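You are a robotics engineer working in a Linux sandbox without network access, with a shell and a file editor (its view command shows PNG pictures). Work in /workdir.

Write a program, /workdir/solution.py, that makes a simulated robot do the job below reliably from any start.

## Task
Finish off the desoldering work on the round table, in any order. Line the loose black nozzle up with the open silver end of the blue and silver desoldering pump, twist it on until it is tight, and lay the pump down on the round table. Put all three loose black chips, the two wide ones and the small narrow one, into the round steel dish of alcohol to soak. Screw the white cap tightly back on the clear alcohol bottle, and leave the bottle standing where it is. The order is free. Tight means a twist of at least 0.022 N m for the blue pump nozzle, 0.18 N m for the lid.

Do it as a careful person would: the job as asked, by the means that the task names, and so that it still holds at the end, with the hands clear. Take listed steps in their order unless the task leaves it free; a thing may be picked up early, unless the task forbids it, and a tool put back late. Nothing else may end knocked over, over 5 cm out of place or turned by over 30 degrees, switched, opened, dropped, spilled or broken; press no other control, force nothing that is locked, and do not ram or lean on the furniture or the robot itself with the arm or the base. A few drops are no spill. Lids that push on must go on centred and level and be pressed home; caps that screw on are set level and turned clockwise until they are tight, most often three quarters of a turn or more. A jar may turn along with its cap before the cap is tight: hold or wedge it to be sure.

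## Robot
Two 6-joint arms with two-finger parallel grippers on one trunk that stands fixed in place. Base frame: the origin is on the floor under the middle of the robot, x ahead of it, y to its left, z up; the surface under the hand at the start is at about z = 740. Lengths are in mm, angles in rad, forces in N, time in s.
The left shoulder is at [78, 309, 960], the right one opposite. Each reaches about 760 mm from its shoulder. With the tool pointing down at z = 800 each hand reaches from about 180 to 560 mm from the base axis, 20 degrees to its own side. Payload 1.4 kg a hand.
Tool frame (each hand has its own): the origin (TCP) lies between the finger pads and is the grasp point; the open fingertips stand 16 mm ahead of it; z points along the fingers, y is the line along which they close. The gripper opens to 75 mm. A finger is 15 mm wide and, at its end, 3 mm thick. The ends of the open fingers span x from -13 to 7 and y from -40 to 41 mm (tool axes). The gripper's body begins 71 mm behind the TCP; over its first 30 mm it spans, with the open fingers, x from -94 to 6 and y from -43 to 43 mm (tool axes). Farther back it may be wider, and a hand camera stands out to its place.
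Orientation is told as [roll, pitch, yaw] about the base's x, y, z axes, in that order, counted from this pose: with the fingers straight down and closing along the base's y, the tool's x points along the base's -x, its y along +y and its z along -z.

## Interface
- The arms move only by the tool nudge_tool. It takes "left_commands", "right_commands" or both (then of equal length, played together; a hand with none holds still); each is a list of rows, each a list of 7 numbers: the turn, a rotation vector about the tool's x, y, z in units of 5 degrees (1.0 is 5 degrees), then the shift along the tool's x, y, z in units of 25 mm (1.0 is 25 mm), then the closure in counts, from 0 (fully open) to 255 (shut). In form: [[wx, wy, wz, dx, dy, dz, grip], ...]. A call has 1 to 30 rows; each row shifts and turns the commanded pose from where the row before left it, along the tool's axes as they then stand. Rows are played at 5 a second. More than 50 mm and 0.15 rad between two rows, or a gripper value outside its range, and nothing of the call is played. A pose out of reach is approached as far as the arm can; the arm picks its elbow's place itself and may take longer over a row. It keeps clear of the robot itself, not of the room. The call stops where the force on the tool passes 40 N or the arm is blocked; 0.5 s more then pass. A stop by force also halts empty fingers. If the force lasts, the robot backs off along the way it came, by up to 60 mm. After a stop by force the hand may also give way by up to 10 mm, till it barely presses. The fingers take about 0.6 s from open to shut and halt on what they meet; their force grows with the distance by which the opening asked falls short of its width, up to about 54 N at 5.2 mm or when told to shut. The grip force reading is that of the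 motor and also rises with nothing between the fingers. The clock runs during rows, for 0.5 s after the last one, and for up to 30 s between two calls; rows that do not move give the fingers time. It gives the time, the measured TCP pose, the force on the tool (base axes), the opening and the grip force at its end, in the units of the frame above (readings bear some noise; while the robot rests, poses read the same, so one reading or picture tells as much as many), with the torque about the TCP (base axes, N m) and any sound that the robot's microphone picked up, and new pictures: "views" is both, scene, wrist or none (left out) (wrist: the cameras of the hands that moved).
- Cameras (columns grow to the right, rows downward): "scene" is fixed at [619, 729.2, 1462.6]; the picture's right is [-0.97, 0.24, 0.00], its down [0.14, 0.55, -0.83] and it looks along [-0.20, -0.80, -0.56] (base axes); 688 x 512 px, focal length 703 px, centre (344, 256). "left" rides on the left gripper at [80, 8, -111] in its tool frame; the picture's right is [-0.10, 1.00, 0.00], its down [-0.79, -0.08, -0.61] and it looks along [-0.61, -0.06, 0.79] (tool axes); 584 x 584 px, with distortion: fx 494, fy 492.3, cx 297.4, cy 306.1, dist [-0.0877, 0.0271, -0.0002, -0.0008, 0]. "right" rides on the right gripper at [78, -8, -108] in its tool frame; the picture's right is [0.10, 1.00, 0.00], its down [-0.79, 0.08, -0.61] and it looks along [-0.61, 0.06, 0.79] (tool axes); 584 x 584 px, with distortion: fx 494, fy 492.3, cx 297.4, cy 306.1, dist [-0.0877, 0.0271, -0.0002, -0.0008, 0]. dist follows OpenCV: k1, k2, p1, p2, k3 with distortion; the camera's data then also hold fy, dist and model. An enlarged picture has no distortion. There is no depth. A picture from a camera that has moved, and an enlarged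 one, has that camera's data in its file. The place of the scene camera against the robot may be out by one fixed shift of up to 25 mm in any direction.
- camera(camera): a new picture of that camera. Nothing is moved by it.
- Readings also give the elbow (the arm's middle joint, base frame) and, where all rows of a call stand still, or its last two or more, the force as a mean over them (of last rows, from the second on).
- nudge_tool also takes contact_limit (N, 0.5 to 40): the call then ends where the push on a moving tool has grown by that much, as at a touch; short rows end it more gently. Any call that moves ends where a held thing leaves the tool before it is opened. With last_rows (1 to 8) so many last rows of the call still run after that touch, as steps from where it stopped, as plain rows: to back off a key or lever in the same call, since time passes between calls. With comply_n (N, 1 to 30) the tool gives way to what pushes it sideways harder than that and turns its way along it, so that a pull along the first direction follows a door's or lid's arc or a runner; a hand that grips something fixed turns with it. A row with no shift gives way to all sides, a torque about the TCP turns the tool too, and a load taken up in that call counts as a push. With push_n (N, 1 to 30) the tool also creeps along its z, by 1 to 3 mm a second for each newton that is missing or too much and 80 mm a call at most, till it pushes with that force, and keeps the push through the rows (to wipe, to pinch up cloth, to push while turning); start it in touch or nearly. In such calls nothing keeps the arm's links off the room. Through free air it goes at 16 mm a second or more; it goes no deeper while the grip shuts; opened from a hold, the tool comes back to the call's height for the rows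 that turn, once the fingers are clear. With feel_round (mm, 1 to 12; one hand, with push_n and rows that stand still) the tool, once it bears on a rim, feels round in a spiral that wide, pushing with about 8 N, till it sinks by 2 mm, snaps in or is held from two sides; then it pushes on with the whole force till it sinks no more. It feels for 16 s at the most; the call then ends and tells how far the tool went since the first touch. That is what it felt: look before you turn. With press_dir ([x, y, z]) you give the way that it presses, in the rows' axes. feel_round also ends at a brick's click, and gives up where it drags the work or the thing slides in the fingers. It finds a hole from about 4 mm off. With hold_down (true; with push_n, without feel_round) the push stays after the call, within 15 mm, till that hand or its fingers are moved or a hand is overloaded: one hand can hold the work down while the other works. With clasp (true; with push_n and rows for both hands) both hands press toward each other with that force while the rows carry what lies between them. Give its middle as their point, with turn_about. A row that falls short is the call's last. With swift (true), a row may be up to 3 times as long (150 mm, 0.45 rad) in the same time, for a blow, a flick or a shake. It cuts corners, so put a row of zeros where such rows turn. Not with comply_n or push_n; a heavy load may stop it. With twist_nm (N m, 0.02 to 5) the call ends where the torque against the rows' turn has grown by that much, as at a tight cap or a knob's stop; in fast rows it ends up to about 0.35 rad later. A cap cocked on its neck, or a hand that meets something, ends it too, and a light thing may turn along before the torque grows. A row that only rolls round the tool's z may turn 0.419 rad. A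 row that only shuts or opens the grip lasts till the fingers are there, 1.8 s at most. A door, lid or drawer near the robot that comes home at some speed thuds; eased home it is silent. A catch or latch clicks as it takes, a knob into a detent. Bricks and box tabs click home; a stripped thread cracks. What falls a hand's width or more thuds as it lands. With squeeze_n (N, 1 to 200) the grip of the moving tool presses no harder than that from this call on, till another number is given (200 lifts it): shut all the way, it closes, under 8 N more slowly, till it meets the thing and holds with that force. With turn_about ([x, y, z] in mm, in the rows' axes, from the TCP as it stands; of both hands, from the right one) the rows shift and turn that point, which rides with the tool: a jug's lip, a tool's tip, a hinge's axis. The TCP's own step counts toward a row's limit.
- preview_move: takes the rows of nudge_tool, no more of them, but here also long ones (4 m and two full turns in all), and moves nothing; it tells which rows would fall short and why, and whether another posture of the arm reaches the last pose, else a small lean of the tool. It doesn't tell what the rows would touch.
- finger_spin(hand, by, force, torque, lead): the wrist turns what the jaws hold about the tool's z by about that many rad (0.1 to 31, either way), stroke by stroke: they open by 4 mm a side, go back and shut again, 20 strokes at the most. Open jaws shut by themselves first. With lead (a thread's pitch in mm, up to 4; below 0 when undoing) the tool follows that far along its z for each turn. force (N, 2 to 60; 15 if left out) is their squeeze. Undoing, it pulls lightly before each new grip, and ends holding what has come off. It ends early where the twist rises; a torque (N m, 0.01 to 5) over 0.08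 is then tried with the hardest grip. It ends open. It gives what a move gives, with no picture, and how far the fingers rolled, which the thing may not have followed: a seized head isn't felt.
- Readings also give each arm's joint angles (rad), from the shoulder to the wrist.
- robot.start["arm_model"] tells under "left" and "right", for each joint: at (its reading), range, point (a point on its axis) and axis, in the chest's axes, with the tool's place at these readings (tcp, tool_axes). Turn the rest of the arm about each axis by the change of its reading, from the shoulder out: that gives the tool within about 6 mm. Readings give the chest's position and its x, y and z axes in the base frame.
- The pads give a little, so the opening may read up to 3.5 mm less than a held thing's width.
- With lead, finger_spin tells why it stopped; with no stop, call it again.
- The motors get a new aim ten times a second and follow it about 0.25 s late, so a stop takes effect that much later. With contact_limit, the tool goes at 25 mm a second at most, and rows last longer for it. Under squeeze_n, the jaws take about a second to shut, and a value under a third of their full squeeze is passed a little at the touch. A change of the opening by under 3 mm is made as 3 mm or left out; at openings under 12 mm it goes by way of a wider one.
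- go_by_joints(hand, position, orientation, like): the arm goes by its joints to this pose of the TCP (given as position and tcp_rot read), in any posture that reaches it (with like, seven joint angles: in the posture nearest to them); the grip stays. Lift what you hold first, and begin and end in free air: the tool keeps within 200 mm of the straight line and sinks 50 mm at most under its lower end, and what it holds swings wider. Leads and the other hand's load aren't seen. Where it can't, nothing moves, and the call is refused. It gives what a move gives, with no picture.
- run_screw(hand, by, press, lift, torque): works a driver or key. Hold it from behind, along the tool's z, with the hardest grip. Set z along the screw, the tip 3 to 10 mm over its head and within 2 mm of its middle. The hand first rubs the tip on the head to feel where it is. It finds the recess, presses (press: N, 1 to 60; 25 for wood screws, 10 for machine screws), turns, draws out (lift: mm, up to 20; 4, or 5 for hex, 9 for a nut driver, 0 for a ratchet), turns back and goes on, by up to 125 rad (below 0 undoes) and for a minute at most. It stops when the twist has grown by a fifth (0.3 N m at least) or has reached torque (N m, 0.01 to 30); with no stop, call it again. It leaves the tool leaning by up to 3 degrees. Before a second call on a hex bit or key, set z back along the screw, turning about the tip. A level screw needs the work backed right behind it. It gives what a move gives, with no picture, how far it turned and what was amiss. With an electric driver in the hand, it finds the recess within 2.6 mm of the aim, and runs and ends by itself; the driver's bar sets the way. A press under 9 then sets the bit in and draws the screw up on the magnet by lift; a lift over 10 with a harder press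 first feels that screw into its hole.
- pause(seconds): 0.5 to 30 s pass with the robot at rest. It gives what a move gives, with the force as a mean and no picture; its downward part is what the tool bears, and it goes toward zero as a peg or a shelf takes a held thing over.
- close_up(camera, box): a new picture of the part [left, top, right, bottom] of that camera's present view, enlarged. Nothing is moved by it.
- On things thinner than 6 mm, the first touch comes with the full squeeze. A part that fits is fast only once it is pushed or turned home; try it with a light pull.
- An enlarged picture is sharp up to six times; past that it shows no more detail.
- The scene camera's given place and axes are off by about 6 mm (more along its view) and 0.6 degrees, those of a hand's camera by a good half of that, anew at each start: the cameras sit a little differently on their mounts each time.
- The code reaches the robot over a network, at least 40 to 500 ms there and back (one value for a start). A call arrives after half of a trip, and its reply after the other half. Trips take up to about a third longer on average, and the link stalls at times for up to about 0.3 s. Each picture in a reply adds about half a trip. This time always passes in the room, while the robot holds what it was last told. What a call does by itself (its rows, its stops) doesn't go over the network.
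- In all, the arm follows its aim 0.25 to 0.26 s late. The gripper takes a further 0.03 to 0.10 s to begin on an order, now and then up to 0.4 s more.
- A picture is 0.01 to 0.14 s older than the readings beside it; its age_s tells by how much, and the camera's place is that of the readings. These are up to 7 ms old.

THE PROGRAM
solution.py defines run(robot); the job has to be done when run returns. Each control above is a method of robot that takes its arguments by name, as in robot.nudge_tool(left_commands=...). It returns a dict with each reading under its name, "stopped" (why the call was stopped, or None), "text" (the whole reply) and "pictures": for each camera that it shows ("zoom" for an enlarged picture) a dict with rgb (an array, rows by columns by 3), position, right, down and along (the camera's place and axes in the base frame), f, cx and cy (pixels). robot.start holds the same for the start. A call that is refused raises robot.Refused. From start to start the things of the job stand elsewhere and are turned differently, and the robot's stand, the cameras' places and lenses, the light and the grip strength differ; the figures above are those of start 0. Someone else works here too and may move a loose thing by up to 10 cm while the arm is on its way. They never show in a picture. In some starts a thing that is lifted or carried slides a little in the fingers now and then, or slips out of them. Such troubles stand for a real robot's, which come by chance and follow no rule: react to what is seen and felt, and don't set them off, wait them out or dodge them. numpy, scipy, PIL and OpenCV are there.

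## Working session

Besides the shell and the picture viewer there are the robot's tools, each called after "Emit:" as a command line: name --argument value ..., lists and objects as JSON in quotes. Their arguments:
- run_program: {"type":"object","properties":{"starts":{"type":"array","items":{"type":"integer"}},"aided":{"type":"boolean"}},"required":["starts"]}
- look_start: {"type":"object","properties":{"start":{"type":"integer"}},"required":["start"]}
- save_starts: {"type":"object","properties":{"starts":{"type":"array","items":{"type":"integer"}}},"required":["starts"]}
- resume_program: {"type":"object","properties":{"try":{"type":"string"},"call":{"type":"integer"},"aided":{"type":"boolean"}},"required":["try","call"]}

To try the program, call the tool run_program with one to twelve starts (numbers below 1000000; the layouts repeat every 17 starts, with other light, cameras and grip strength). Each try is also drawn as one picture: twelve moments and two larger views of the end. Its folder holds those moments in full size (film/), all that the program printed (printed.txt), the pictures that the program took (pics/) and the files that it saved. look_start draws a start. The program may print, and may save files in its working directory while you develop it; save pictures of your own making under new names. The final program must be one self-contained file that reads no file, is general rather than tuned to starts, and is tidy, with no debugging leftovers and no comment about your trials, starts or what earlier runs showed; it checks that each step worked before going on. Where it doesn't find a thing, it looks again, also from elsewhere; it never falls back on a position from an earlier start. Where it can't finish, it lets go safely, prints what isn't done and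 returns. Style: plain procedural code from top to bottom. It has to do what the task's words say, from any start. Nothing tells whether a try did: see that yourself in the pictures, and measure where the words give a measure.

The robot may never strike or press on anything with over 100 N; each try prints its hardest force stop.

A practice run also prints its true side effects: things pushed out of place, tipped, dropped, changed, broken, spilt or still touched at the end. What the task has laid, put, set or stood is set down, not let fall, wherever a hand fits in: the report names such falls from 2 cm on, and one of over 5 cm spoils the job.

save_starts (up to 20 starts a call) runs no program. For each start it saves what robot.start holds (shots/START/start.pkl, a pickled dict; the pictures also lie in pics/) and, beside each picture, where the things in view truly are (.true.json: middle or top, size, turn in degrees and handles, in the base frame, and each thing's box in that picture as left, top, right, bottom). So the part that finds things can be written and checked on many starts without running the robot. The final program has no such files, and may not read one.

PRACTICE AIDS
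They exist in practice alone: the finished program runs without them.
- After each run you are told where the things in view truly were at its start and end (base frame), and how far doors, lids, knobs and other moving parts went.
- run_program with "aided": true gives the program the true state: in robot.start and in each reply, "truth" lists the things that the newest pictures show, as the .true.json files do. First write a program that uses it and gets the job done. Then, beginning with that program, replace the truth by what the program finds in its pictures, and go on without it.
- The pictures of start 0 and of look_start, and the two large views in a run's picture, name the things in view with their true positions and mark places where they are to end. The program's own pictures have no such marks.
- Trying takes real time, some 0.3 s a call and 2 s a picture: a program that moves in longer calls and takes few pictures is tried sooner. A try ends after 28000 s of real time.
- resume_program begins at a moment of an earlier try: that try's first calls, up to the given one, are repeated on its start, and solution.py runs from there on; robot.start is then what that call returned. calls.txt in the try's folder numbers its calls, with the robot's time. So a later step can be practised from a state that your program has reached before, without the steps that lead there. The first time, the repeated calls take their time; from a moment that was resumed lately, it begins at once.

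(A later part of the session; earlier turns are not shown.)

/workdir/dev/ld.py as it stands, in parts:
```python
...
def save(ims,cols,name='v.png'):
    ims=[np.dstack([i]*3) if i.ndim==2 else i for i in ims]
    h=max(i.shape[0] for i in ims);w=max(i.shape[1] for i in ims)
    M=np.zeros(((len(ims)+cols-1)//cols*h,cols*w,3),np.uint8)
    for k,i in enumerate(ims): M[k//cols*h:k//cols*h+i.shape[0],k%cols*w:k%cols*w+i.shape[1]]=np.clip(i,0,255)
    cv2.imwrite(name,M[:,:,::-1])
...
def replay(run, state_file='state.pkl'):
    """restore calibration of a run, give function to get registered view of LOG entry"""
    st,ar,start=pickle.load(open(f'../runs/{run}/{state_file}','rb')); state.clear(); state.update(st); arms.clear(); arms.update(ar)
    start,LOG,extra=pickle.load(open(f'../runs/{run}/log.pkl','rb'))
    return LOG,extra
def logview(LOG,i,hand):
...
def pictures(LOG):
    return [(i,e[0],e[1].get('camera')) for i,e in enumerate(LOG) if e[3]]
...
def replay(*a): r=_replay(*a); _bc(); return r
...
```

```bash
cd /workdir/dev; cat p/l_screw.py p/m_cap.py p/n_nozzle.py
```

```text
# ---------------------------------------------------------------- screwing things on

SNUG = 0.25                        # a thing is tight when a new stroke meets its torque within this turn


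def hold_of(lean, foot):
    """How an upright thing sits in a hand that leans by so much and has it at a point of its tool frame."""
    return dict(lean=lean, foot=np.array(foot, float), axis=UP @ attitude(0, lean))


def aligned(hold, yaw, point, axis=UP):
    """The tool's pose, at about a yaw, that has the foot of a held thing at a point and along an axis."""
    rotation = attitude(yaw, hold["lean"])
    rotation = turn(np.cross(rotation @ hold["axis"], axis)) @ rotation
    return point - rotation @ hold["foot"], rotation


def yaws_round(hand, point):
    return bearing(hand, point) + np.linspace(2.8, -2.8, 43)


def reached(hand, hold, point, yaws, back):
    """For each of some yaws, whether a hand can have a held thing at a point, and draw back from there."""
    poses = [aligned(hold, yaw, point) for yaw in yaws]
    return np.array([posture(hand, position, rotation) is not None
                     and posture(hand, position - back * rotation[:, 2], rotation) is not None for position, rotation in poses])


def draw_back(hand, distance):
    position, rotation = tool_pose(hand)
    line(hand, position - distance * rotation[:, 2], rotation, 10)


def longest_stroke(yaws, allowed):
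    """The first and the last of the longest unbroken run of allowed yaws."""
    best = run = []
    for yaw, good in zip(yaws, allowed):
        run = run + [yaw] if good else []
        best = max(best, run, key=len)
    return (best[0], best[-1]) if best else (0.0, 0.0)


def stroke_range(hand, point, lean):
    """The highest and the lowest yaw between which a hand can turn with its fingertips at a point."""
    yaws = yaws_round(hand, point)
    return longest_stroke(yaws, reached(hand, hold_of(lean, [0, 0, TIP]), point, yaws, 30))


def foot_of(hand, hold):
    position, rotation = tool_pose(hand)
    return position + rotation @ hold["foot"]


def yaw_of(hand):
    """The tool's present yaw, as the angle within half a turn of its bearing."""
    position, rotation = tool_pose(hand)
    towards = bearing(hand, position)
    return towards + wrap(np.arctan2(-rotation[0, 1], rotation[1, 1]) - towards)


def measure_hold(hand, view, thing, height_spread):
    """Find how a round thing sits between the fingers."""
    zoom = from_tool(zoom_on(view, foot_of(hand, thing) + 10 * UP, 30))
    foot, axis, agree = fit_round([zoom], SHAPES[thing["kind"]], thing["foot"], thing["axis"], np.array([3.0, 0.7, height_spread, 0.05]))
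    if agree < 0.6:
        raise Trouble(f"the {thing['kind']} sits askew in the {hand} hand")
    thing.update(foot=foot, axis=axis)


def twist(hand, hold, point, axis, yaw, torque=None):
    """Turn the tool to a yaw about an axis through a point.  True if it met the given torque on the way."""
    q, path, now = read_joints(hand), [], yaw_of(hand)
    for share in np.linspace(now, yaw, int(abs(yaw - now) / 0.12) + 2)[1:]:
        q = solve_joints(hand, *aligned(hold, share, point, axis), q)[0]
        path.append(q)
    return play(hand, path, arms[hand]["grip"] == 255, **({"twist_nm": torque} if torque else {}))


def tightening_stroke(hand, hold, point, axis, yaws, torque, last_pull):
    """Turn a gripped thing from the first to the last of two yaws.  True if it would not turn any more.

    The hand springs back a little from a stop by torque, so a tight thing gets a last pull without one.
    """
    tight = twist(hand, hold, point, axis, yaws[1], torque) and yaw_of(hand) > yaws[0] - SNUG
    if tight:
        twist(hand, hold, point, axis, yaw_of(hand) - last_pull)
    return tight


# ---------------------------------------------------------------- the cap

RIM = 132.5                        # heights on the bottle: its rim, and the foot of the cap on the thread
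SEAT = 122.0
BOTTLE_WIDTH = 52.5
BOTTLE_HOLD = hold_of(-1.0, [0.5, 0, 10])    # from the side, with the camera above the hand
BOTTLE_HOLD_HEIGHT = 76.0
STAND_OFF = 55.0
CAP_TWIST = 0.33


def cap_ways(bottle):
    """The ways to take the cap in which a hand can also bring it to the bottle, best the nearer hand with little lean."""
    neck = at_height(bottle["place"], RIM)
    hands = sorted(HANDS, key=lambda hand: norm(neck - arms[hand]["points"][0]))
    return [(20 * rank, way) for rank, (lean, hand) in enumerate(product((0.19, 0.3, 0.4, 0.5), hands))
            if np.subtract(*stroke_range(hand, neck, lean)) >= 0.8 for _, way in any_yaw(hand, lean)]


def seat_cap(hand, cap, bottle):
    """Set the cap level on the neck, so that it sinks down to the thread.  The hand faces the table, to see much of it."""
    first, last = stroke_range(hand, at_height(bottle["place"], RIM), cap["lean"])
    yaw = max(np.linspace(first - 0.4, last + 0.4, 20), key=lambda yaw: heading(yaw) @ (state["table"] - bottle["place"]))
    travel(hand, *aligned(cap, yaw, at_height(bottle["place"], RIM + 25)))
    measure_hold(hand, sight(hand, bottle), cap, 1.0)
    for trial in range(36):
        if trial % 3 == 0:
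            line(hand, *aligned(cap, yaw, at_height(bottle["place"], RIM + 7)), 5)
            measure_hold(hand, sight(hand, bottle), cap, 0.5)
        neck = at_height(bottle["place"], RIM) + 0.25 * (trial // 5) * heading(2.4 * trial)
        settle(hand, *aligned(cap, yaw, neck + 3 * UP), 0.8, 6)
        line(hand, *aligned(cap, yaw, neck - 6 * UP), 2, touching=True)
        if foot_of(hand, cap)[2] < neck[2] - 3:
            line(hand, *aligned(cap, yaw, at_height(neck, SEAT - 2)), 2, touching=True)
            if foot_of(hand, cap)[2] < TABLE_Z + SEAT + 3:
                return
        line(hand, *aligned(cap, yaw, neck + 6 * UP), 3)
    raise Trouble("the cap does not sink onto the bottle's neck")


def put_cap_on():
    bottle, cap = thing_of("bottle"), thing_of("cap")
    way = best_way(cap, cap_ways(bottle))
    hand = way[0]
    pick_up(cap, way)
    seat_cap(hand, cap, bottle)
    let_go(hand, 50)
    draw_back(hand, 40)
    park(hand)
    set_grip(hand, 75)


def plan_tightening(bottle):
    """One hand's yaw for holding the bottle, and the other's hold and strokes for turning the cap from the side."""
    holder, turner = sorted(HANDS, key=lambda hand: norm(bottle["place"] - arms[hand]["points"][0]))
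    body, neck, tubes = at_height(bottle["place"], BOTTLE_HOLD_HEIGHT), at_height(bottle["place"], SEAT), obstacles(bottle)
    yaws = yaws_round(holder, body)
    holds = [(yaw, placed_at(hand_points(75), *aligned(BOTTLE_HOLD, yaw, body)))
             for yaw in yaws[reached(holder, BOTTLE_HOLD, body, yaws, STAND_OFF)]]
    options, yaws = [], yaws_round(turner, neck)
    for lean in (0.8, 1.0, 1.15, 1.3):
        wrench = hold_of(lean, (2 * heading(0) - 11 * UP) @ attitude(0, lean))
        hands = [placed_at(hand_points(55), *aligned(wrench, yaw, neck)) for yaw in yaws]
        allowed = reached(turner, wrench, neck, yaws, STAND_OFF) & [room(points, tubes) > 12 for points in hands]
        for hold_yaw, holding in holds:
            if min(room(holding, tubes), clutter_room(holding)) > 8:
                tree = cKDTree(holding)
                first, last = longest_stroke(yaws, [good and tree.query(points)[0].min() > 22 for good, points in zip(allowed, hands)])
                cost = -min(first - last, 1.3) + 0.5 * abs(lean - 1.1) + 0.1 * abs(wrap(hold_yaw - (first + last) / 2))
                options.append((cost, hold_yaw, wrench, first, max(last, first - 1.4)))
    if not options or min(option[0] for option in options) > -0.2:
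        raise Trouble("there is no room for both hands at the bottle")
    return holder, *min(options, key=lambda option: option[0])[1:]


def hold_bottle(hand, bottle, yaw):
    """Take the standing bottle by its body."""
    position, rotation = aligned(BOTTLE_HOLD, yaw, at_height(bottle["place"], BOTTLE_HOLD_HEIGHT))
    travel(hand, position - STAND_OFF * rotation[:, 2], rotation)
    sight(hand, bottle)
    position, rotation = aligned(BOTTLE_HOLD, yaw, at_height(bottle["place"], BOTTLE_HOLD_HEIGHT))
    settle(hand, position - 45 * rotation[:, 2], rotation, 2.0, 3)
    line(hand, position, rotation, 8)
    look(hand)
    settle(hand, position, rotation)
    grasp(hand, "bottle", BOTTLE_WIDTH, 30)


def find_cap_on_bottle(hand, foot, spread):
    """The foot of the cap on the bottle, seen from the side."""
    zoom = zoom_on(hand_view(hand), foot + 8 * UP, 24 + 3 * spread)
    foot, _, agree = fit_round([zoom], SHAPES["cap on bottle"], foot, UP, np.array([spread, spread, spread, 0.02]))
    if agree < 0.5:
        raise Trouble("the cap was not seen on the bottle")
    return foot


def tighten_cap():
    """Hold the bottle with one hand and turn the cap with the other, until a fresh grip cannot move it."""
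    bottle = thing_of("bottle")
    holder, hold_yaw, wrench, first, last = plan_tightening(bottle)
    turner = other_than(holder)
    hold_bottle(holder, bottle, hold_yaw)
    foot = at_height(bottle["place"], SEAT)
    position, rotation = aligned(wrench, first, foot)
    travel(turner, position - STAND_OFF * rotation[:, 2], rotation)
    set_grip(turner, 55)
    foot = find_cap_on_bottle(turner, foot, 4.0)
    for _ in range(int(8 / (first - last)) + 3):
        line(turner, *aligned(wrench, first, foot), 8)
        foot = find_cap_on_bottle(turner, foot, 2.0)
        settle(turner, *aligned(wrench, first, foot), 2.0, 3)
        grasp(turner, "cap on the bottle", GRIPS["cap"][0], 38)
        tight = tightening_stroke(turner, wrench, foot - UP, UP, (first, last), CAP_TWIST, 0.12)
        set_grip(turner, 55)
        if tight:
            break
        twist(turner, wrench, foot, UP, first)
    draw_back(turner, STAND_OFF)
    set_grip(holder, 75)
    draw_back(holder, STAND_OFF)
    if not tight:
        raise Trouble("the cap did not get tight")


def close_bottle():
    stand_up("cap")
    if on_table("cap"):
        put_cap_on()
    tighten_cap()
    state["sought"].remove("cap")


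# ---------------------------------------------------------------- the nozzle

NOZZLE_LEAN = 0.19                 # with this lean the wrist alone turns the fingertips about the upright
NOZZLE_TWIST = 0.05
MOUTH_HEIGHT = 206.0
NOZZLE_HOLD = hold_of(NOZZLE_LEAN, [1.5, 0, 16.5])


def upright_pose(hand, mouth, roll):
    """The pose in which a hand holds the pump upright with its silver end at a point."""
    rotation = attitude(bearing(hand, mouth) + roll, np.pi / 2)
    return mouth - rotation @ [PUMP_GRIP - PUMP_HALF, 0, 8], rotation


def holder_points():
    """Points all over a hand and the pump in it, in its tool frame."""
    return np.vstack([hand_points(35), list(product((-50, 0, 50, 115), (-12, 12), (-4, 20)))])


def plan_meeting(holder, turner):
    """Where the pump's mouth is to be held for the other hand to turn in long strokes, and the holder's roll."""
    base, reaches = arms[turner]["points"][0], np.arange(280, 441, 20)
    strokes = [np.subtract(*stroke_range(turner, at_height(base + [reach, 0, 0], MOUTH_HEIGHT), NOZZLE_LEAN)) for reach in reaches]
    points, options = holder_points(), []
    for x, y, roll in product(np.arange(300, 461, 20), np.arange(-200, 201, 20), (-0.3, 0.0, 0.3)):
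        mouth = at_height((x, y), MOUTH_HEIGHT)
        stroke = np.interp(norm((mouth - base)[:2]), reaches, strokes, 0, 0)
        position, rotation = upright_pose(holder, mouth, roll)
        if stroke > 1.5 and posture(holder, position, rotation, 0.12) is not None:
            free = room(placed_at(points, position, rotation), obstacles())
            options.append((3 * max(28 - free, 0) + max(100 - edge_room(mouth), 0) + 15 * max(3 - stroke, 0) + 10 * abs(roll), x, y, roll))
    if not options:
        raise Trouble("there is no room to hold the pump upright")
    _, x, y, roll = min(options)
    return at_height((x, y), MOUTH_HEIGHT), roll


def wait_aside(hand, begin, end):
    """Carry the nozzle level to a place over free table that is well off the other hand's way between two poses."""
    holder = other_than(hand)
    way = np.linspace(posture(holder, *begin), posture(holder, *end), 8)
    swept = cKDTree(np.vstack([placed_at(holder_points(), *true_chain(holder, q)[:2]) for q in way])[:, :2])
    options = []
    for place, roll in product(table_places(0), (0.0, -0.8, 0.8, -1.5, 1.5)):
        position, rotation = aligned(arms[hand]["held"], bearing(hand, place) + roll, at_height(place, 55))
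        points = placed_at(hand_and_load(hand), position, rotation)
        apart = swept.query(points[:, :2])[0].min()
        if apart > 30 and room(points, obstacles()) > 15:
            free = min(room(place[None], obstacles()), clutter_room(place[None]), edge_room(place) - 20, 50)
            options.append((4 * max(58 - apart, 0) - free + 5 * abs(roll), position, rotation))
    for _, position, rotation in sorted(options, key=lambda option: option[0]):
        if posture(hand, position, rotation) is not None:
            return travel(hand, position, rotation)
    raise Trouble("there is no room to wait with the nozzle")


def find_mouth(turner, mouth, yaws):
    """The middle and the axis of the upright pump's mouth, with or without the nozzle on it, from three sides."""
    top, shape = (0.0, SHAPES["mouth"]) if arms[turner]["held"] else (4.67, SHAPES["nozzle"] + SHAPES["mouth"][1:])
    zooms = []
    for yaw in yaws:
        travel(turner, *aligned(NOZZLE_HOLD, yaw, mouth + 32 * UP))
        zooms.append(zoom_on(look(turner), mouth, 35))
    heights = mouth[2] - TABLE_Z + np.arange(-12, 13, 2.0)
    found = [(*find_rings(zooms, [(height + top, 9.5)], mouth, 12, 0.6), height) for height in heights]
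    place, _, height = max(found, key=lambda entry: entry[1])
    mouth, axis, agree = fit_round(zooms, shape, at_height(place, height), UP, np.array([2, 2, 2, 0.1]))
    if agree < 0.55:
        raise Trouble("the pump's mouth was not found")
    return mouth, axis


def mouth_of(holder):
    """Where the mouth of the held pump is, and its axis, by the holder's readings."""
    position, rotation = tool_pose(holder)
    pump = arms[holder]["held"]
    return position + rotation @ pump["mouth"], rotation @ pump["bore"]


def note_mouth(holder, mouth, axis):
    position, rotation = tool_pose(holder)
    arms[holder]["held"].update(mouth=(mouth - position) @ rotation, bore=axis @ rotation)


def start_thread(holder, turner, nozzle, yaw):
    """Set the nozzle on the mouth and turn it until a light pull shows that the thread has taken."""
    for depth in (3, 5, 5, 7):
        mouth, axis = mouth_of(holder)
        line(turner, *aligned(nozzle, yaw_of(turner), mouth + 20 * axis, axis))
        twist(turner, nozzle, mouth + 20 * axis, axis, yaw)
        view = look(turner)
        measure_hold(turner, view, nozzle, 1.0)
        mouth, axis, agree = fit_round([zoom_on(view, mouth, 35)], SHAPES["mouth"], mouth, axis, np.array([2, 2, 0.5, 0.02]))
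        if agree < 0.5:
            raise Trouble("the pump's mouth is not where it was")
        note_mouth(holder, mouth, axis)
        line(turner, *aligned(nozzle, yaw, mouth + 5 * axis, axis), 5)
        settle(turner, *aligned(nozzle, yaw, mouth + 3 * axis, axis), 1.0)
        line(turner, *aligned(nozzle, yaw, mouth - depth * axis, axis), 2, touching=True)
        twist(turner, nozzle, mouth - depth * axis, axis, yaw - 1.4, NOZZLE_TWIST)
        line(turner, *aligned(nozzle, yaw_of(turner), mouth + 9 * axis, axis), 4, touching=True)
        if (foot_of(turner, nozzle) - mouth_of(holder)[0]) @ axis < 3.5:
            line(turner, *aligned(nozzle, yaw_of(turner), mouth, axis), 4, touching=True)
            return
    raise Trouble("the nozzle's thread does not take")


def grip_nozzle_on_pump(holder, turner, yaw):
    """Bring the open fingers round the nozzle on the pump at a yaw, and shut them; lower down if they slide off."""
    for deeper in (0.0, 1.5, 3.0):
        mouth, axis = mouth_of(holder)
        twist(turner, NOZZLE_HOLD, mouth + 3 * axis, axis, yaw)
        zoom = zoom_on(look(turner), mouth, 35)
        foot, axis, agree = fit_round([zoom], SHAPES["nozzle"], mouth, axis, np.array([2, 2, 0.5, 0.02]))
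        if agree < 0.6:
            raise Trouble("the nozzle is not on the pump")
        settle(turner, *aligned(NOZZLE_HOLD, yaw, foot - deeper * axis, axis), 1.0)
        set_grip(turner, 0, GRIPS["nozzle"][2])
        if abs(opening(turner) - GRIPS["nozzle"][0] + 0.7) < 2:
            return foot - deeper * axis, axis
        set_grip(turner, 40)
    raise Trouble("the fingers missed the nozzle on the pump")


def screw_on_nozzle():
    """Hold the pump upright in one hand and screw the nozzle on with the other, until a fresh grip cannot move it."""
    stand_up("nozzle")
    pump = thing_of("pump")
    way = best_way(pump, [(20 * abs(skew), (hand, np.pi + skew, 0.0)) for hand in HANDS for skew in (0, -0.12, 0.12, -0.24, 0.24)])
    holder, turner = way[0], other_than(way[0])
    mouth, roll = plan_meeting(holder, turner)
    upright = upright_pose(holder, mouth, roll)
    if on_table("nozzle"):
        pick_up(thing_of("nozzle"), best_way(thing_of("nozzle"), any_yaw(turner, NOZZLE_LEAN)))
        wait_aside(turner, grasp_pose(pump, way), upright)
    pick_up(pump, way)
    travel(holder, *upright)
    settle(holder, *upright, 2.0, 3)
    first, last = stroke_range(turner, mouth, NOZZLE_LEAN)
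    note_mouth(holder, *find_mouth(turner, mouth, np.linspace(last + 0.4, first, 3)))
    nozzle = arms[turner]["held"]
    if nozzle:
        start_thread(holder, turner, nozzle, first)
        arms[turner]["held"] = None
        twist(turner, nozzle, *mouth_of(holder), last, NOZZLE_TWIST)
    set_grip(turner, 40)
    for _ in range(int(10 / (first - last)) + 3):
        foot, axis = grip_nozzle_on_pump(holder, turner, first)
        tight = tightening_stroke(turner, NOZZLE_HOLD, foot, axis, (first, last), NOZZLE_TWIST, 0.35)
        set_grip(turner, 40)
        if tight:
            break
    draw_back(turner, 45)
    park(turner)
    set_down(holder)
    if not tight:
        raise Trouble("the nozzle did not get tight")
    state["sought"].remove("nozzle")
```

```bash
cd /workdir/dev; cat p/o_chips.py p/p_run.py p/y_log.py x22.py; cat tr.sh; cat ld.py
```

```text
# ---------------------------------------------------------------- the chips

DISH_INNER = 41.0
DISH_FLOOR = 3.5
CHIP_OUTLINES = {"wide chip": (15.5, -17.5, 11.0), "narrow chip": (9.5, -4.0, 4.0)}    # half length, least and most y


def chip_points(chip):
    half, low, high = CHIP_OUTLINES[chip["kind"]]
    along, across = heading(chip["yaw"]), heading(chip["yaw"] + np.pi / 2)
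    return np.array([chip["place"] + x * along + y * across
                     for x, y in product(np.linspace(-half, half, 7), np.linspace(low, high, 7))])


def chip_ways(chip, dish):
    """The ways to take a chip, best by its ends, with a hand that also reaches the dish; and their costs."""
    return [(cost + 12 * (span(chip, way) < 10), way) for cost, way in every_way(chip)
            if norm((dish["place"] - arms[way[0]]["points"][0])[:2]) < 515 + 170 * way[2]]


def plan_release(hand, chip, dish):
    """A pose low in the dish, clear of its wall, from which the chip comes to lie beside the others.

    Also returns the patch that the chip will cover, counted from the middle of the dish.
    """
    wall = np.array([[*dish["place"][:2], DISH_INNER, *SIZES["dish"]]])
    in_hand = (chip_points(chip) - chip["place"]) @ grasp_pose(chip, chip["way"])[1] + chip["foot"]
    points = np.vstack([hand_points(chip["width"] + 6), in_hand])
    soaking, others = cKDTree(np.reshape(state["soaking"], (-1, 2))), obstacles(dish)
    spots = [np.zeros(3)] + [radius * heading(angle) for radius in (6, 11, 16, 20, 24) for angle in np.arange(18) * np.pi / 9]
    options = []
    for roll, lean in product(np.linspace(-1.9, 1.9, 15), (-0.1, 0.0, 0.1, 0.25, 0.4, 0.55, 0.7)):
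        rotation = attitude(bearing(hand, dish["place"]) + roll, lean)
        offsets, corners = points @ rotation.T, in_hand @ rotation.T
        middle = np.r_[corners.mean(0)[:2], corners[:, 2].min()]
        if posture(hand, at_height(dish["place"], 70) - middle, rotation, 0.15) is None:
            continue
        low = offsets[offsets[:, 2] < middle[2] + SIZES["dish"][1]]
        for spot in spots:
            patch = (spot + corners - middle)[:, :2]
            overlap = np.mean(soaking.query(patch)[0] < 4)
            for drop in (3.0, 7.0, 11.0):
                position = at_height(dish["place"] + spot, DISH_FLOOR + drop) - middle
                fall = drop + corners[:, 2].mean() - middle[2]
                cost = 40 * max(4 - room(position + low, wall), 0) + 80 * overlap + 0.04 * fall ** 2 - 0.7 * norm(spot)
                options.append((cost + 20 * (lean > 0.6), position, rotation, patch))
    for _, position, rotation, patch in sorted(options, key=lambda option: option[0]):
        if room(placed_at(points, position, rotation), others) > 8 and posture(hand, position + 65 * UP, rotation) is not None:
            return position, rotation, patch
    raise Trouble("the dish cannot be reached")


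def check_left_in_dish(hand, dish):
    """Over the dish again: it must still stand where the hand went into it, and the fingers must be empty."""
    sight(hand, dish)
    set_grip(hand, 0, 10)
    if opening(hand) > 3:
        set_grip(hand, opening(hand) + PLAY)
        raise Trouble("the chip clung to the fingers")


def soak_chip(kind):
    """Take the handiest chip of a kind off the table and let it go low in the dish."""
    dish = thing_of("dish")
    chip = min(things_of(kind), key=lambda chip: cheapest(chip, chip_ways(chip, dish))[0])
    way = best_way(chip, chip_ways(chip, dish))
    hand = way[0]
    pick_up(chip, way)
    position, rotation, patch = plan_release(hand, chip, dish)
    before = dish["place"]
    travel(hand, position + 65 * UP, rotation)
    sight(hand, dish)
    position = position + dish["place"] - before
    settle(hand, position + 50 * UP, rotation, 1.5)
    line(hand, position + 25 * UP, rotation, 8)
    settle(hand, position + 20 * UP, rotation, 1.5, 2)
    line(hand, position + 4 * UP, rotation, 8, touching=True)
    line(hand, position - UP, rotation, 2, touching=True)
    check_arrival(hand, position, 12)
    let_go(hand, chip["width"] + 6)
    state["soaking"].append(patch)
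    line(hand, position + 65 * UP, rotation, 10)
    check_left_in_dish(hand, dish)
    state["sought"].remove(chip["kind"])


def soak_wide_chip():
    soak_chip("wide chip")


def soak_narrow_chip():
    soak_chip("narrow chip")


# ---------------------------------------------------------------- the whole job

ROUNDS = 6                         # how often a step is tried


def clear_hands():
    """Take both hands away, the upper one first, and set down whatever they hold."""
    low_hand, high_hand = sorted(HANDS, key=lambda hand: tool_pose(hand)[0][2])
    for hand in HANDS:
        if arms[hand]["grip"] == 255 and not arms[hand]["held"]:
            set_grip(hand, opening(hand) + 15)
    park(high_hand)
    for hand in (low_hand, high_hand):
        if arms[hand]["held"]:
            set_down(hand)
        park(hand)
        if arms[hand]["grip"]:
            set_grip(hand, 75)


def attempt(name, step):
    """Try a step, beginning with the hands clear and, after any trouble, with a new look over the table."""
    try:
        if not state["calibrated"]:
            find_all(survey())
            state["calibrated"] = True
        else:
            clear_hands()
            if state["unsure"]:
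                find_all(look_over_table())
        state["unsure"] = False
        step()
    except (Trouble, state["robot"].Refused, ValueError, IndexError, cv2.error) as trouble:
        print(f"Could not {name}: {trouble}.")
        state["unsure"] = True
    return not state["unsure"]


def run(robot):
    state.update(robot=robot, readings=dict(robot.start), sought=list(KINDS), soaking=[], failed=[], calibrated=False, unsure=False)
    steps = [("screw the cap on the bottle", close_bottle), ("screw the nozzle on the pump", screw_on_nozzle),
             ("put a wide chip into the dish", soak_wide_chip), ("put a wide chip into the dish", soak_wide_chip),
             ("put the narrow chip into the dish", soak_narrow_chip)]
    for _ in range(ROUNDS):
        steps = [(name, step) for name, step in steps if not attempt(name, step)]
    for _ in range(ROUNDS):
        try:
            clear_hands()
            break
        except (Trouble, robot.Refused) as trouble:
            print(f"Could not take the hands away: {trouble}.")
    for name, _ in steps:
        print(f"Not done: {name}.")




import os, pickle, time, sys, traceback
np.set_printoptions(precision=1, suppress=True, linewidth=200)
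LOG = []; TRACE=open('trace.txt','w'); FITS=[]
def note(*a):
    print(f"[{len(LOG)} {state['readings'].get('time_s')}]",*a,file=TRACE,flush=True)
_call = call
def call(name, **a):
    r = _call(name, **a)
    LOG.append((name, a, {k: v for k, v in r.items() if k != 'pictures'}, r.get('pictures')))
    if r.get('stopped'): note('STOP',r['stopped'][:90])
    for l in r['text'].split('\n'):
        if 'sound' in l or 'hear' in l: note('SOUND',l)
    return r
def dump(extra=None):
    pickle.dump((state['robot'].start, LOG, extra), open('log.pkl', 'wb'))
def tr(*names):
    return [(t['name'][-8:],t.get('centre'),t.get('yaw'),t.get('tilt')) for t in state['readings'].get('truth',[]) if any(t['name'].endswith(n) for n in names)]
def say(tag,hand):
    r=state['readings']; p,R=tool_pose(hand)
    note(tag,p,'F',r[hand+'_force'],r[hand+'_moment'],'w',r[hand+'_grip_width'])
def snap(middle,reach=70): return scene_close_up(np.array(middle,float),reach)
def keep(name='state.pkl'):
    pickle.dump(({k:v for k,v in state.items() if k not in('robot','bare')},arms,state['robot'].start),open(name,'wb'))
def restore(robot,path):
    st,ar,start=pickle.load(open(path,'rb')); state.update(st); arms.update(ar); state['robot']=robot; state['readings'].update(robot.start)
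def short(x):
    if isinstance(x,dict): return (x.get('kind'),short(x.get('place')),short(x.get('yaw')),short(x.get('score'))) if 'kind' in x else 'view'
    if isinstance(x,np.ndarray): return str(np.round(x,2 if np.abs(x).max()<=1 else 1).tolist()).replace(' ','') if x.size<=6 else 'M'
    if isinstance(x,(float,np.floating)): return round(float(x),2)
    if isinstance(x,(list,tuple)): return [short(i) for i in x] if len(x)<5 else '...'
    return x
def watch(name,after=None,args=True):
    f=globals()[name]
    def g(*a,**k):
        try: r=f(*a,**k)
        except Exception as e: note(name,'RAISED',repr(e)[:150]); raise
        more=after(r,*a,**k) if after else ''
        if more!='SKIP': note(name,*(str(short(i)).replace("'",'') for i in (a if args else ())),'->',str(short(r)).replace("'",''),more)
        return r
    globals()[name]=g
def fitlog(r,views,shape,origin,axis,spread,*a,**k):
    FITS.append((len(LOG),[{k:v for k,v in w.items() if k not in('tone','free','points','pixels')} for w in views],shape,origin,axis,spread,r)); return f'{shape[0]} d={short(r[0]-origin)}'
watch('fit_round',fitlog,False)
watch('find',lambda r,*a,**k:'',False); watch('refine_flat',lambda r,v,t,*a,**k:f"d={short(r['place']-t['place'])} dyaw={r['yaw']-t['yaw']:.2f}" if len(v)==1 else 'SKIP',False); watch('best_way'); watch('plan_tipping',args=False); watch('stand_up'); watch('fit_nozzle',args=False); watch('plan_meeting'); watch('set_down'); watch('stroke_range')
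watch('pick_up',lambda r,t,w:f"w={t['width']} foot={short(t['foot'])}")
watch('twist',lambda r,h,*a,**k:f"{short(list(a[3:]))} F={state['readings'][h+'_force']} Mz={state['readings'][h+'_moment'][2]} off={short(foot_of(h,a[0])-a[1])} yaw={yaw_of(h):.2f} {tr('nozzle','g pump') if a[0]['lean']<.3 else tr('lid','bottle')}" if len(a)>4 else 'SKIP',False)
watch('seat_cap',lambda r,h,c,b,*a:short(foot_of(h,c)-b['place']),False); watch('start_thread',args=False); watch('plan_release',args=False)
watch('plan_tightening',lambda r,b:short([r[0],r[1],r[2]['lean'],r[3:]]),False)
watch('check_left_in_dish',lambda r,*a:tr('chip','dish'),False); watch('wait_aside',lambda r,h,*a:short(tool_pose(h)[0]),False)
_look=look
def look(hand):
    v=_look(hand)
    if 'points' not in v: note('unregistered',hand)
    return v
_hand_view=hand_view
_play=play
def play(hand,path,touching=False,**o):
    if 'twist_nm' in o and 'truth' in state['robot'].start: o['views']='wrist'
    return _play(hand,path,touching,**o)
_find_all=find_all
def find_all(views):
    _find_all(views)
    if not os.path.exists('state.pkl'): keep()
_run=run
def run(robot):
    try: _run(robot)
    except Exception: note(traceback.format_exc()); raise
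    finally: dump(FITS)
_line=line
def line(hand,position,rotation=None,step=15.0,touching=False):
    before=tool_pose(hand)[0]
    _line(hand,position,rotation,step,touching)
    if touching:
        h=arms[hand]['held']; R=tool_pose(hand)[1]
        note('touch',hand,h and h['kind'],'from',short(before-position),'miss',short(tool_pose(hand)[0]-position),'foot',h and short(foot_of(hand,h)),'F',state['readings'][hand+'_force'])


# stress test: let held things fall at random moments
PLAN={}
_play2=play
def play(hand,path,touching=False,**o):
    h=arms[hand]['held']
    if h and h['kind'] in PLAN and not touching and not o:
        PLAN[h['kind']]-=1
        if PLAN[h['kind']]<0 and tool_pose(hand)[0][2]>TABLE_Z+45 and edge_room(foot_of(hand,h))>30:
            del PLAN[h['kind']]
            k=int(RNG.integers(len(path)))
            if k>0 and edge_room(true_chain(hand,path[k])[0])>40: _play2(hand,path[:k+1])
            note('DROP',h['kind'],foot_of(hand,h)); print('DROP',h['kind'],foot_of(hand,h).round())
            set_grip(hand,h['width']+8); set_grip(hand,0,GRIPS[h['kind']][2])
            check_hold(hand)
    return _play2(hand,path,touching,**o)
_run0=_run
def _run(robot):
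    global RNG
    RNG=np.random.default_rng(int(abs(robot.start['left_position'][0]*robot.start['right_position'][1])))
    PLAN.update({'cap':int(RNG.integers(2,7)),str(RNG.choice(['nozzle','pump'])):int(RNG.integers(2,9)),str(RNG.choice(['wide chip','narrow chip'])):int(RNG.integers(1,4))})
    _run0(robot)
#!/bin/bash
# tr.sh run [pattern] : compact trace
sed -e 's/\[-\?0\.0,-\?0\.0,1\.0\], //' -e 's/,740\.0\]/]/g' -e 's/,-\?0\.0\]/]/g' -e "s/salvaged//; s/'//g" -e 's/ -> None//' /workdir/runs/$1/trace.txt | grep -E "${2:-.}" | cut -c1-${3:-200}
from sol import *
import sol,pickle,json,sys,time,os,glob
np.set_printoptions(precision=2,suppress=True,linewidth=200)
def load(s):
    st,ar,sv,pl=pickle.load(open(f'cal/{s}.pkl','rb'))
    state.clear();state.update(st);arms.clear();arms.update(ar)
    return sv,pl
def truth(s):
    return {t['name']:t for t in json.load(open(f'../shots/{s%17}/pics/000_scene.true.json'))['things']}
STARTS=sorted(int(f[4:-4]) for f in glob.glob('cal/*.pkl'))
def save(ims,cols,name='v.png'):
    ims=[np.dstack([i]*3) if i.ndim==2 else i for i in ims]
    h=max(i.shape[0] for i in ims);w=max(i.shape[1] for i in ims)
    M=np.zeros(((len(ims)+cols-1)//cols*h,cols*w,3),np.uint8)
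    for k,i in enumerate(ims): M[k//cols*h:k//cols*h+i.shape[0],k%cols*w:k%cols*w+i.shape[1]]=np.clip(i,0,255)
    cv2.imwrite(name,M[:,:,::-1])
def loadp(s):
    sv,pl=load(s)
    a,b=[prepare(v) for v in sv[1:]],[prepare(dict(v,width=75)) for v in pl]
    state['table']=find_rings(a+b,[(0,283)],state['table'],45,2.0)[0]
    return a,b
def replay(run, state_file='state.pkl'):
    """restore calibration of a run, give function to get registered view of LOG entry"""
    st,ar,start=pickle.load(open(f'../runs/{run}/{state_file}','rb')); state.clear(); state.update(st); arms.clear(); arms.update(ar)
    start,LOG,extra=pickle.load(open(f'../runs/{run}/log.pkl','rb'))
    return LOG,extra
def logview(LOG,i,hand):
    name,a,r,pics=LOG[i]
    rd={}
    for e in LOG[:i+1]: rd.update(e[2])
    state['readings']=rd
    v=make_view(list(pics.values())[0])
    if hand=='scene': return dict(v,C=state['scene']['C'],R=state['scene']['R'])
    arms[hand]['fix']=(np.zeros(3),np.zeros(3))
    return dict(v,**camera_pose(hand,*tool_pose(hand)),hand=hand,q=read_joints(hand),width=opening(hand))
def pictures(LOG):
    return [(i,e[0],e[1].get('camera')) for i,e in enumerate(LOG) if e[3]]
def draw(v,origin,axis,shape,scale=1,reach=None,gain=1):
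    im=cv2.resize(np.clip(v['rgb']*float(gain),0,255).astype(np.uint8),None,fx=scale,fy=scale,interpolation=cv2.INTER_CUBIC)
    P,D=outline(v,origin,axis,shape)
    for p in project(v,P): cv2.circle(im,tuple(int(c) for c in np.round(((p+.5)*scale-.5)*16)),16,(255,0,0),-1,cv2.LINE_AA,4)
    if reach:
        for p in find_edges(v,P,D,reach)[0]: cv2.circle(im,tuple(int(c) for c in np.round(((p+.5)*scale-.5)*16)),12,(0,255,0),-1,cv2.LINE_AA,4)
    return im
def toned(v):
    t=(v['rgb']/np.percentile(v['rgb'].reshape(-1,3),70,axis=0)).astype(np.float32); return dict(v,tone=t,free=np.ones(t.shape[:2],np.float32))
SETS=sorted(os.path.basename(f)[:-4] for f in glob.glob('set/*.pkl'))
def loadset(name):
    s,st,ar,views=pickle.load(open(f'set/{name}.pkl','rb')); state.clear(); state.update(st); arms.clear(); arms.update(ar)
    return s,[prepare(v) for v in views]
def loadviews(run,name='views.pkl'):
    st,ar,views=pickle.load(open(f'../runs/{run}/{name}','rb')); state.clear(); state.update(st); arms.clear(); arms.update(ar)
    return [prepare(v) for v in views]
def crop(v,point,reach,size=150):
    p=project(v,np.array(point,float)); half=reach*v['K'][0,0]/norm(point-v['C'])
    if not(0<p[0]<v['rgb'].shape[1] and 0<p[1]<v['rgb'].shape[0]): return None
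    M=np.array([[size/2/half,0,size/2-p[0]*size/2/half],[0,size/2/half,size/2-p[1]*size/2/half]])
    return cv2.warpAffine(v['rgb'],M,(size,size),flags=cv2.INTER_CUBIC)
_loadset,_loadviews,_replay,_loadp=loadset,loadviews,replay,loadp
def _bc(): state.setdefault('bare',[])
def loadset(n): r=_loadset(n); _bc(); return r
def loadviews(*a): r=_loadviews(*a); _bc(); return r
def replay(*a): r=_replay(*a); _bc(); return r
def loadp(*a): r=_loadp(*a); _bc(); return r
def logsurvey(LOG,end):
    "views of the look_over_table that ended at call number end"
    P=[p for p in pictures(LOG) if p[0]<end and p[2]][-12:]
    views=[]
    for i,_,h in P:
        v=logview(LOG,i,h)
        views.append(v if h=='scene' else register(v) or v)
    return [prepare(v) for v in views]
```

```bash
cd /workdir/dev; ls ../runs | tail -20; cat ../runs/032_start60/printed.txt; ./tr.sh 032_start60 'RAISED|DROP|refine_flat|pump|STOP' 220 | head -80
```

```text
030_start36
030_start43
030_start44
030_start46
030_start47
030_start48
030_start49
030_start52
030_start55
030_start56
031_start11
031_start2
031_start5
031_start8
032_start57
032_start58
032_start59
032_start60
032_start61
032_start62
DROP cap [369. 147. 904.]
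Could not screw the cap on the bottle: the cap slipped out of the left hand.
DROP pump [436. -61. 861.]
Could not screw the nozzle on the pump: the pump slipped out of the left hand.
Could not put a wide chip into the dish: the wide chip is not where it was.
Could not put the narrow chip into the dish: the narrow chip cannot be reached.
Could not screw the cap on the bottle: the cap lay where it could not be taken in the right way.
Could not screw the nozzle on the pump: the pump is not where it was.
Could not put the narrow chip into the dish: the narrow chip cannot be reached.
Could not screw the cap on the bottle: the fingers missed the cap on the bottle.
Could not screw the nozzle on the pump: the pump is not where it was.
Could not put the narrow chip into the dish: the narrow chip cannot be reached.
Could not screw the nozzle on the pump: the pump is not where it was.
Could not put the narrow chip into the dish: the narrow chip cannot be reached.
Could not screw the nozzle on the pump: the pump is not where it was.
Could not put the narrow chip into the dish: the narrow chip cannot be reached.
Could not screw the nozzle on the pump: the pump is not where it was.
Could not put the narrow chip into the dish: the narrow chip cannot be reached.
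Not done: screw the nozzle on the pump.
Not done: put the narrow chip into the dish.
[27 55.9] find -> (pump, [379.2,52.3], 0.67, 0.68) 
[44 108.4] DROP cap [368.5 146.8 903.8]
[46 111.5] seat_cap RAISED Trouble(the cap slipped out of the left hand)
[73 169.0] find -> (pump, [377.1,55.2], 0.59, 0.68) 
[73 169.0] best_way (pump, [377.1,55.2], 0.59, 0.68) ... -> [left, 3.14, 0.0] 
[94 228.1] refine_flat -> (pump, [374.9,51.4], 0.63, 0.39) d=[-2.2,-3.8] dyaw=0.04
[105 240.6] pick_up (pump, [377.1,55.2], 0.59, 0.68) [left, 3.14, 0.0] w=18.2 foot=[27.5,0.0,19.4]
[135 307.9] twist -> False [0.53, 0.05] F=[0.5, 0.1, 0.6] Mz=0.04 off=[-0.3,-1.0,2.9] yaw=0.53 [(ing pump, [427.0, -116.0, 868.0], 24.0, 1), (p nozzle, [426.0, -117.0, 958.0], -59.0, 1)]
[138 314.6] twist -> False [-1.0, 0.05] F=[-1.2, -1.0, -0.6] Mz=0.03 off=[1.9,-2.2,-0.2] yaw=-1.00 [(ing pump, [427.0, -117.0, 869.0], 24.0, 1), (p nozzle, [426.0, -117.0, 960.0], -147.0, 1)]
[146 335.3] twist -> False [-1.0, 0.05] F=[-2.7, -2.1, -0.9] Mz=0.05 off=[1.9,-4.8,0.6] yaw=-1.00 [(ing pump, [427.0, -117.0, 871.0], 23.0, 1), (p nozzle, [425.0, -118.0, 961.0], 45.0, 1)]
[153 349.4] STOP stopped in row 5 (right hand): the torque grew by the amount asked; the commanded pose is 
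[153 349.4] twist -> True [-1.0, 0.05] F=[-0.4, -0.5, 0.6] Mz=-0.09 off=[0.66,-0.4,-0.76] yaw=1.42 [(ing pump, [426.0, -118.0, 872.0], 23.0, 1), (p nozzle, [424.0, -118.0, 962.0], 21.0, 1)]
[160 357.7] STOP stopped in row 3 (right hand): the torque grew by the amount asked; the commanded pose is 
[160 357.7] twist -> True [-1.0, 0.05] F=[-2.1, -0.7, 0.0] Mz=-0.02 off=[-0.86,0.16,-0.41] yaw=1.87 [(ing pump, [426.0, -118.0, 872.0], 23.0, 1), (p nozzle, [424.0, -118.0, 962.0], 25.0, 1)]
[168 381.3] DROP pump [436.2 -60.7 861.3]
[170 383.9] set_down RAISED Trouble(the pump slipped out of the left hand)
[199 444.8] find -> (pump, [421.2,-62.3], 1.36, 0.62) 
[202 466.3] refine_flat -> (wide chip, [325.6,-154.8], 4.69, 0.0) d=[-45.5,-45.5] dyaw=-0.20
[202 466.3] pick_up RAISED Trouble(the wide chip is not where it was)
[228 522.2] find -> (pump, [421.2,-62.2], 1.36, 0.61) 
[231 545.0] refine_flat -> (wide chip, [327.4,-77.7], 4.79, 0.83) d=[0.41,0.08] dyaw=0.00
[263 596.0] best_way RAISED Trouble(the narrow chip cannot be reached)
[287 646.6] find -> (pump, [421.2,-62.3], 1.36, 0.62) 
[312 696.0] best_way RAISED Trouble(the cap lay where it could not be taken in the right way)
[339 754.5] find -> (pump, [421.3,-62.2], 1.36, 0.62) 
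[339 754.5] best_way (pump, [421.3,-62.2], 1.36, 0.62) ... -> [right, 3.38, 0.0] 
[343 778.5] refine_flat -> (pump, [416.7,-63.7], 1.2, 0.27) d=[-4.6,-1.4] dyaw=-0.16
[343 778.5] pick_up RAISED Trouble(the pump is not where it was)
[369 835.3] find -> (pump, [421.3,-62.2], 1.36, 0.62) 
[372 857.0] refine_flat -> (wide chip, [383.1,-36.5], 0.0, 0.56) d=[0.01,0.52] dyaw=0.00
[402 905.9] best_way RAISED Trouble(the narrow chip cannot be reached)
[426 956.4] find -> (pump, [421.3,-61.8], 1.36, 0.61) 
[567 1175.9] find -> (pump, [421.2,-62.1], 1.36, 0.61) 
[567 1175.9] best_way (pump, [421.2,-62.1], 1.36, 0.61) ... -> [right, 3.38, 0.0] 
[571 1197.1] refine_flat -> (pump, [416.6,-63.9], 1.2, 0.27) d=[-4.6,-1.8] dyaw=-0.16
[571 1197.1] pick_up RAISED Trouble(the pump is not where it was)
[597 1253.3] find -> (pump, [421.3,-62.2], 1.36, 0.61) 
[597 1253.3] best_way RAISED Trouble(the narrow chip cannot be reached)
[621 1314.8] find -> (pump, [421.3,-62.2], 1.36, 0.61) 
[670 1400.6] STOP stopped in row 5 (right hand): the torque grew by the amount asked; the commanded pose is 
[678 1409.1] STOP stopped in row 3 (right hand): the torque grew by the amount asked; the commanded pose is 
[688 1431.9] best_way (pump, [421.3,-62.2], 1.36, 0.61) ... -> [right, 3.38, 0.0] 
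[692 1440.6] refine_flat -> (pump, [417.2,-63.5], 1.24, 0.27) d=[-4.1,-1.3] dyaw=-0.12
[692 1440.6] pick_up RAISED Trouble(the pump is not where it was)
[718 1497.6] find -> (pump, [421.2,-62.1], 1.36, 0.61) 
[718 1497.6] best_way RAISED Trouble(the narrow chip cannot be reached)
[742 1559.0] find -> (pump, [421.3,-62.3], 1.36, 0.61) 
[742 1559.0] best_way (pump, [421.3,-62.3], 1.36, 0.61) ... -> [right, 3.38, 0.0] 
[746 1579.3] refine_flat -> (pump, [417.1,-63.5], 1.24, 0.26) d=[-4.1,-1.1] dyaw=-0.12
[746 1579.3] pick_up RAISED Trouble(the pump is not where it was)
[772 1635.8] find -> (pump, [421.3,-62.2], 1.36, 0.61) 
[772 1635.8] best_way RAISED Trouble(the narrow chip cannot be reached)
[796 1696.8] find -> (pump, [421.1,-62.1], 1.36, 0.61) 
[796 1696.8] best_way (pump, [421.1,-62.1], 1.36, 0.61) ... -> [right, 3.38, 0.0] 
[800 1716.9] refine_flat -> (pump, [416.9,-63.3], 1.2, 0.27) d=[-4.3,-1.2] dyaw=-0.16
[800 1716.9] pick_up RAISED Trouble(the pump is not where it was)
[826 1773.8] find -> (pump, [421.2,-62.2], 1.36, 0.61) 
[826 1773.8] best_way RAISED Trouble(the narrow chip cannot be reached)
```

```bash
cd /workdir/dev; cat > t81.py <<'E'
from ld import *
LOG,F=replay('032_start60')
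P=pictures(LOG)
ims=[]
for i,h in ((342,'right'),(201,None),(92,'left'),(93,'left')):
    c=[p for p in P if p[0]<=i][-1]
    print(c)
    v=logview(LOG,c[0],c[2]); ims.append(v['rgb'])
save(ims,2)
E
python3 t81.py
```

```text
(342, 'camera', 'right')
(201, 'camera', 'right')
(81, 'close_up', 'right')
(93, 'camera', 'left')
```

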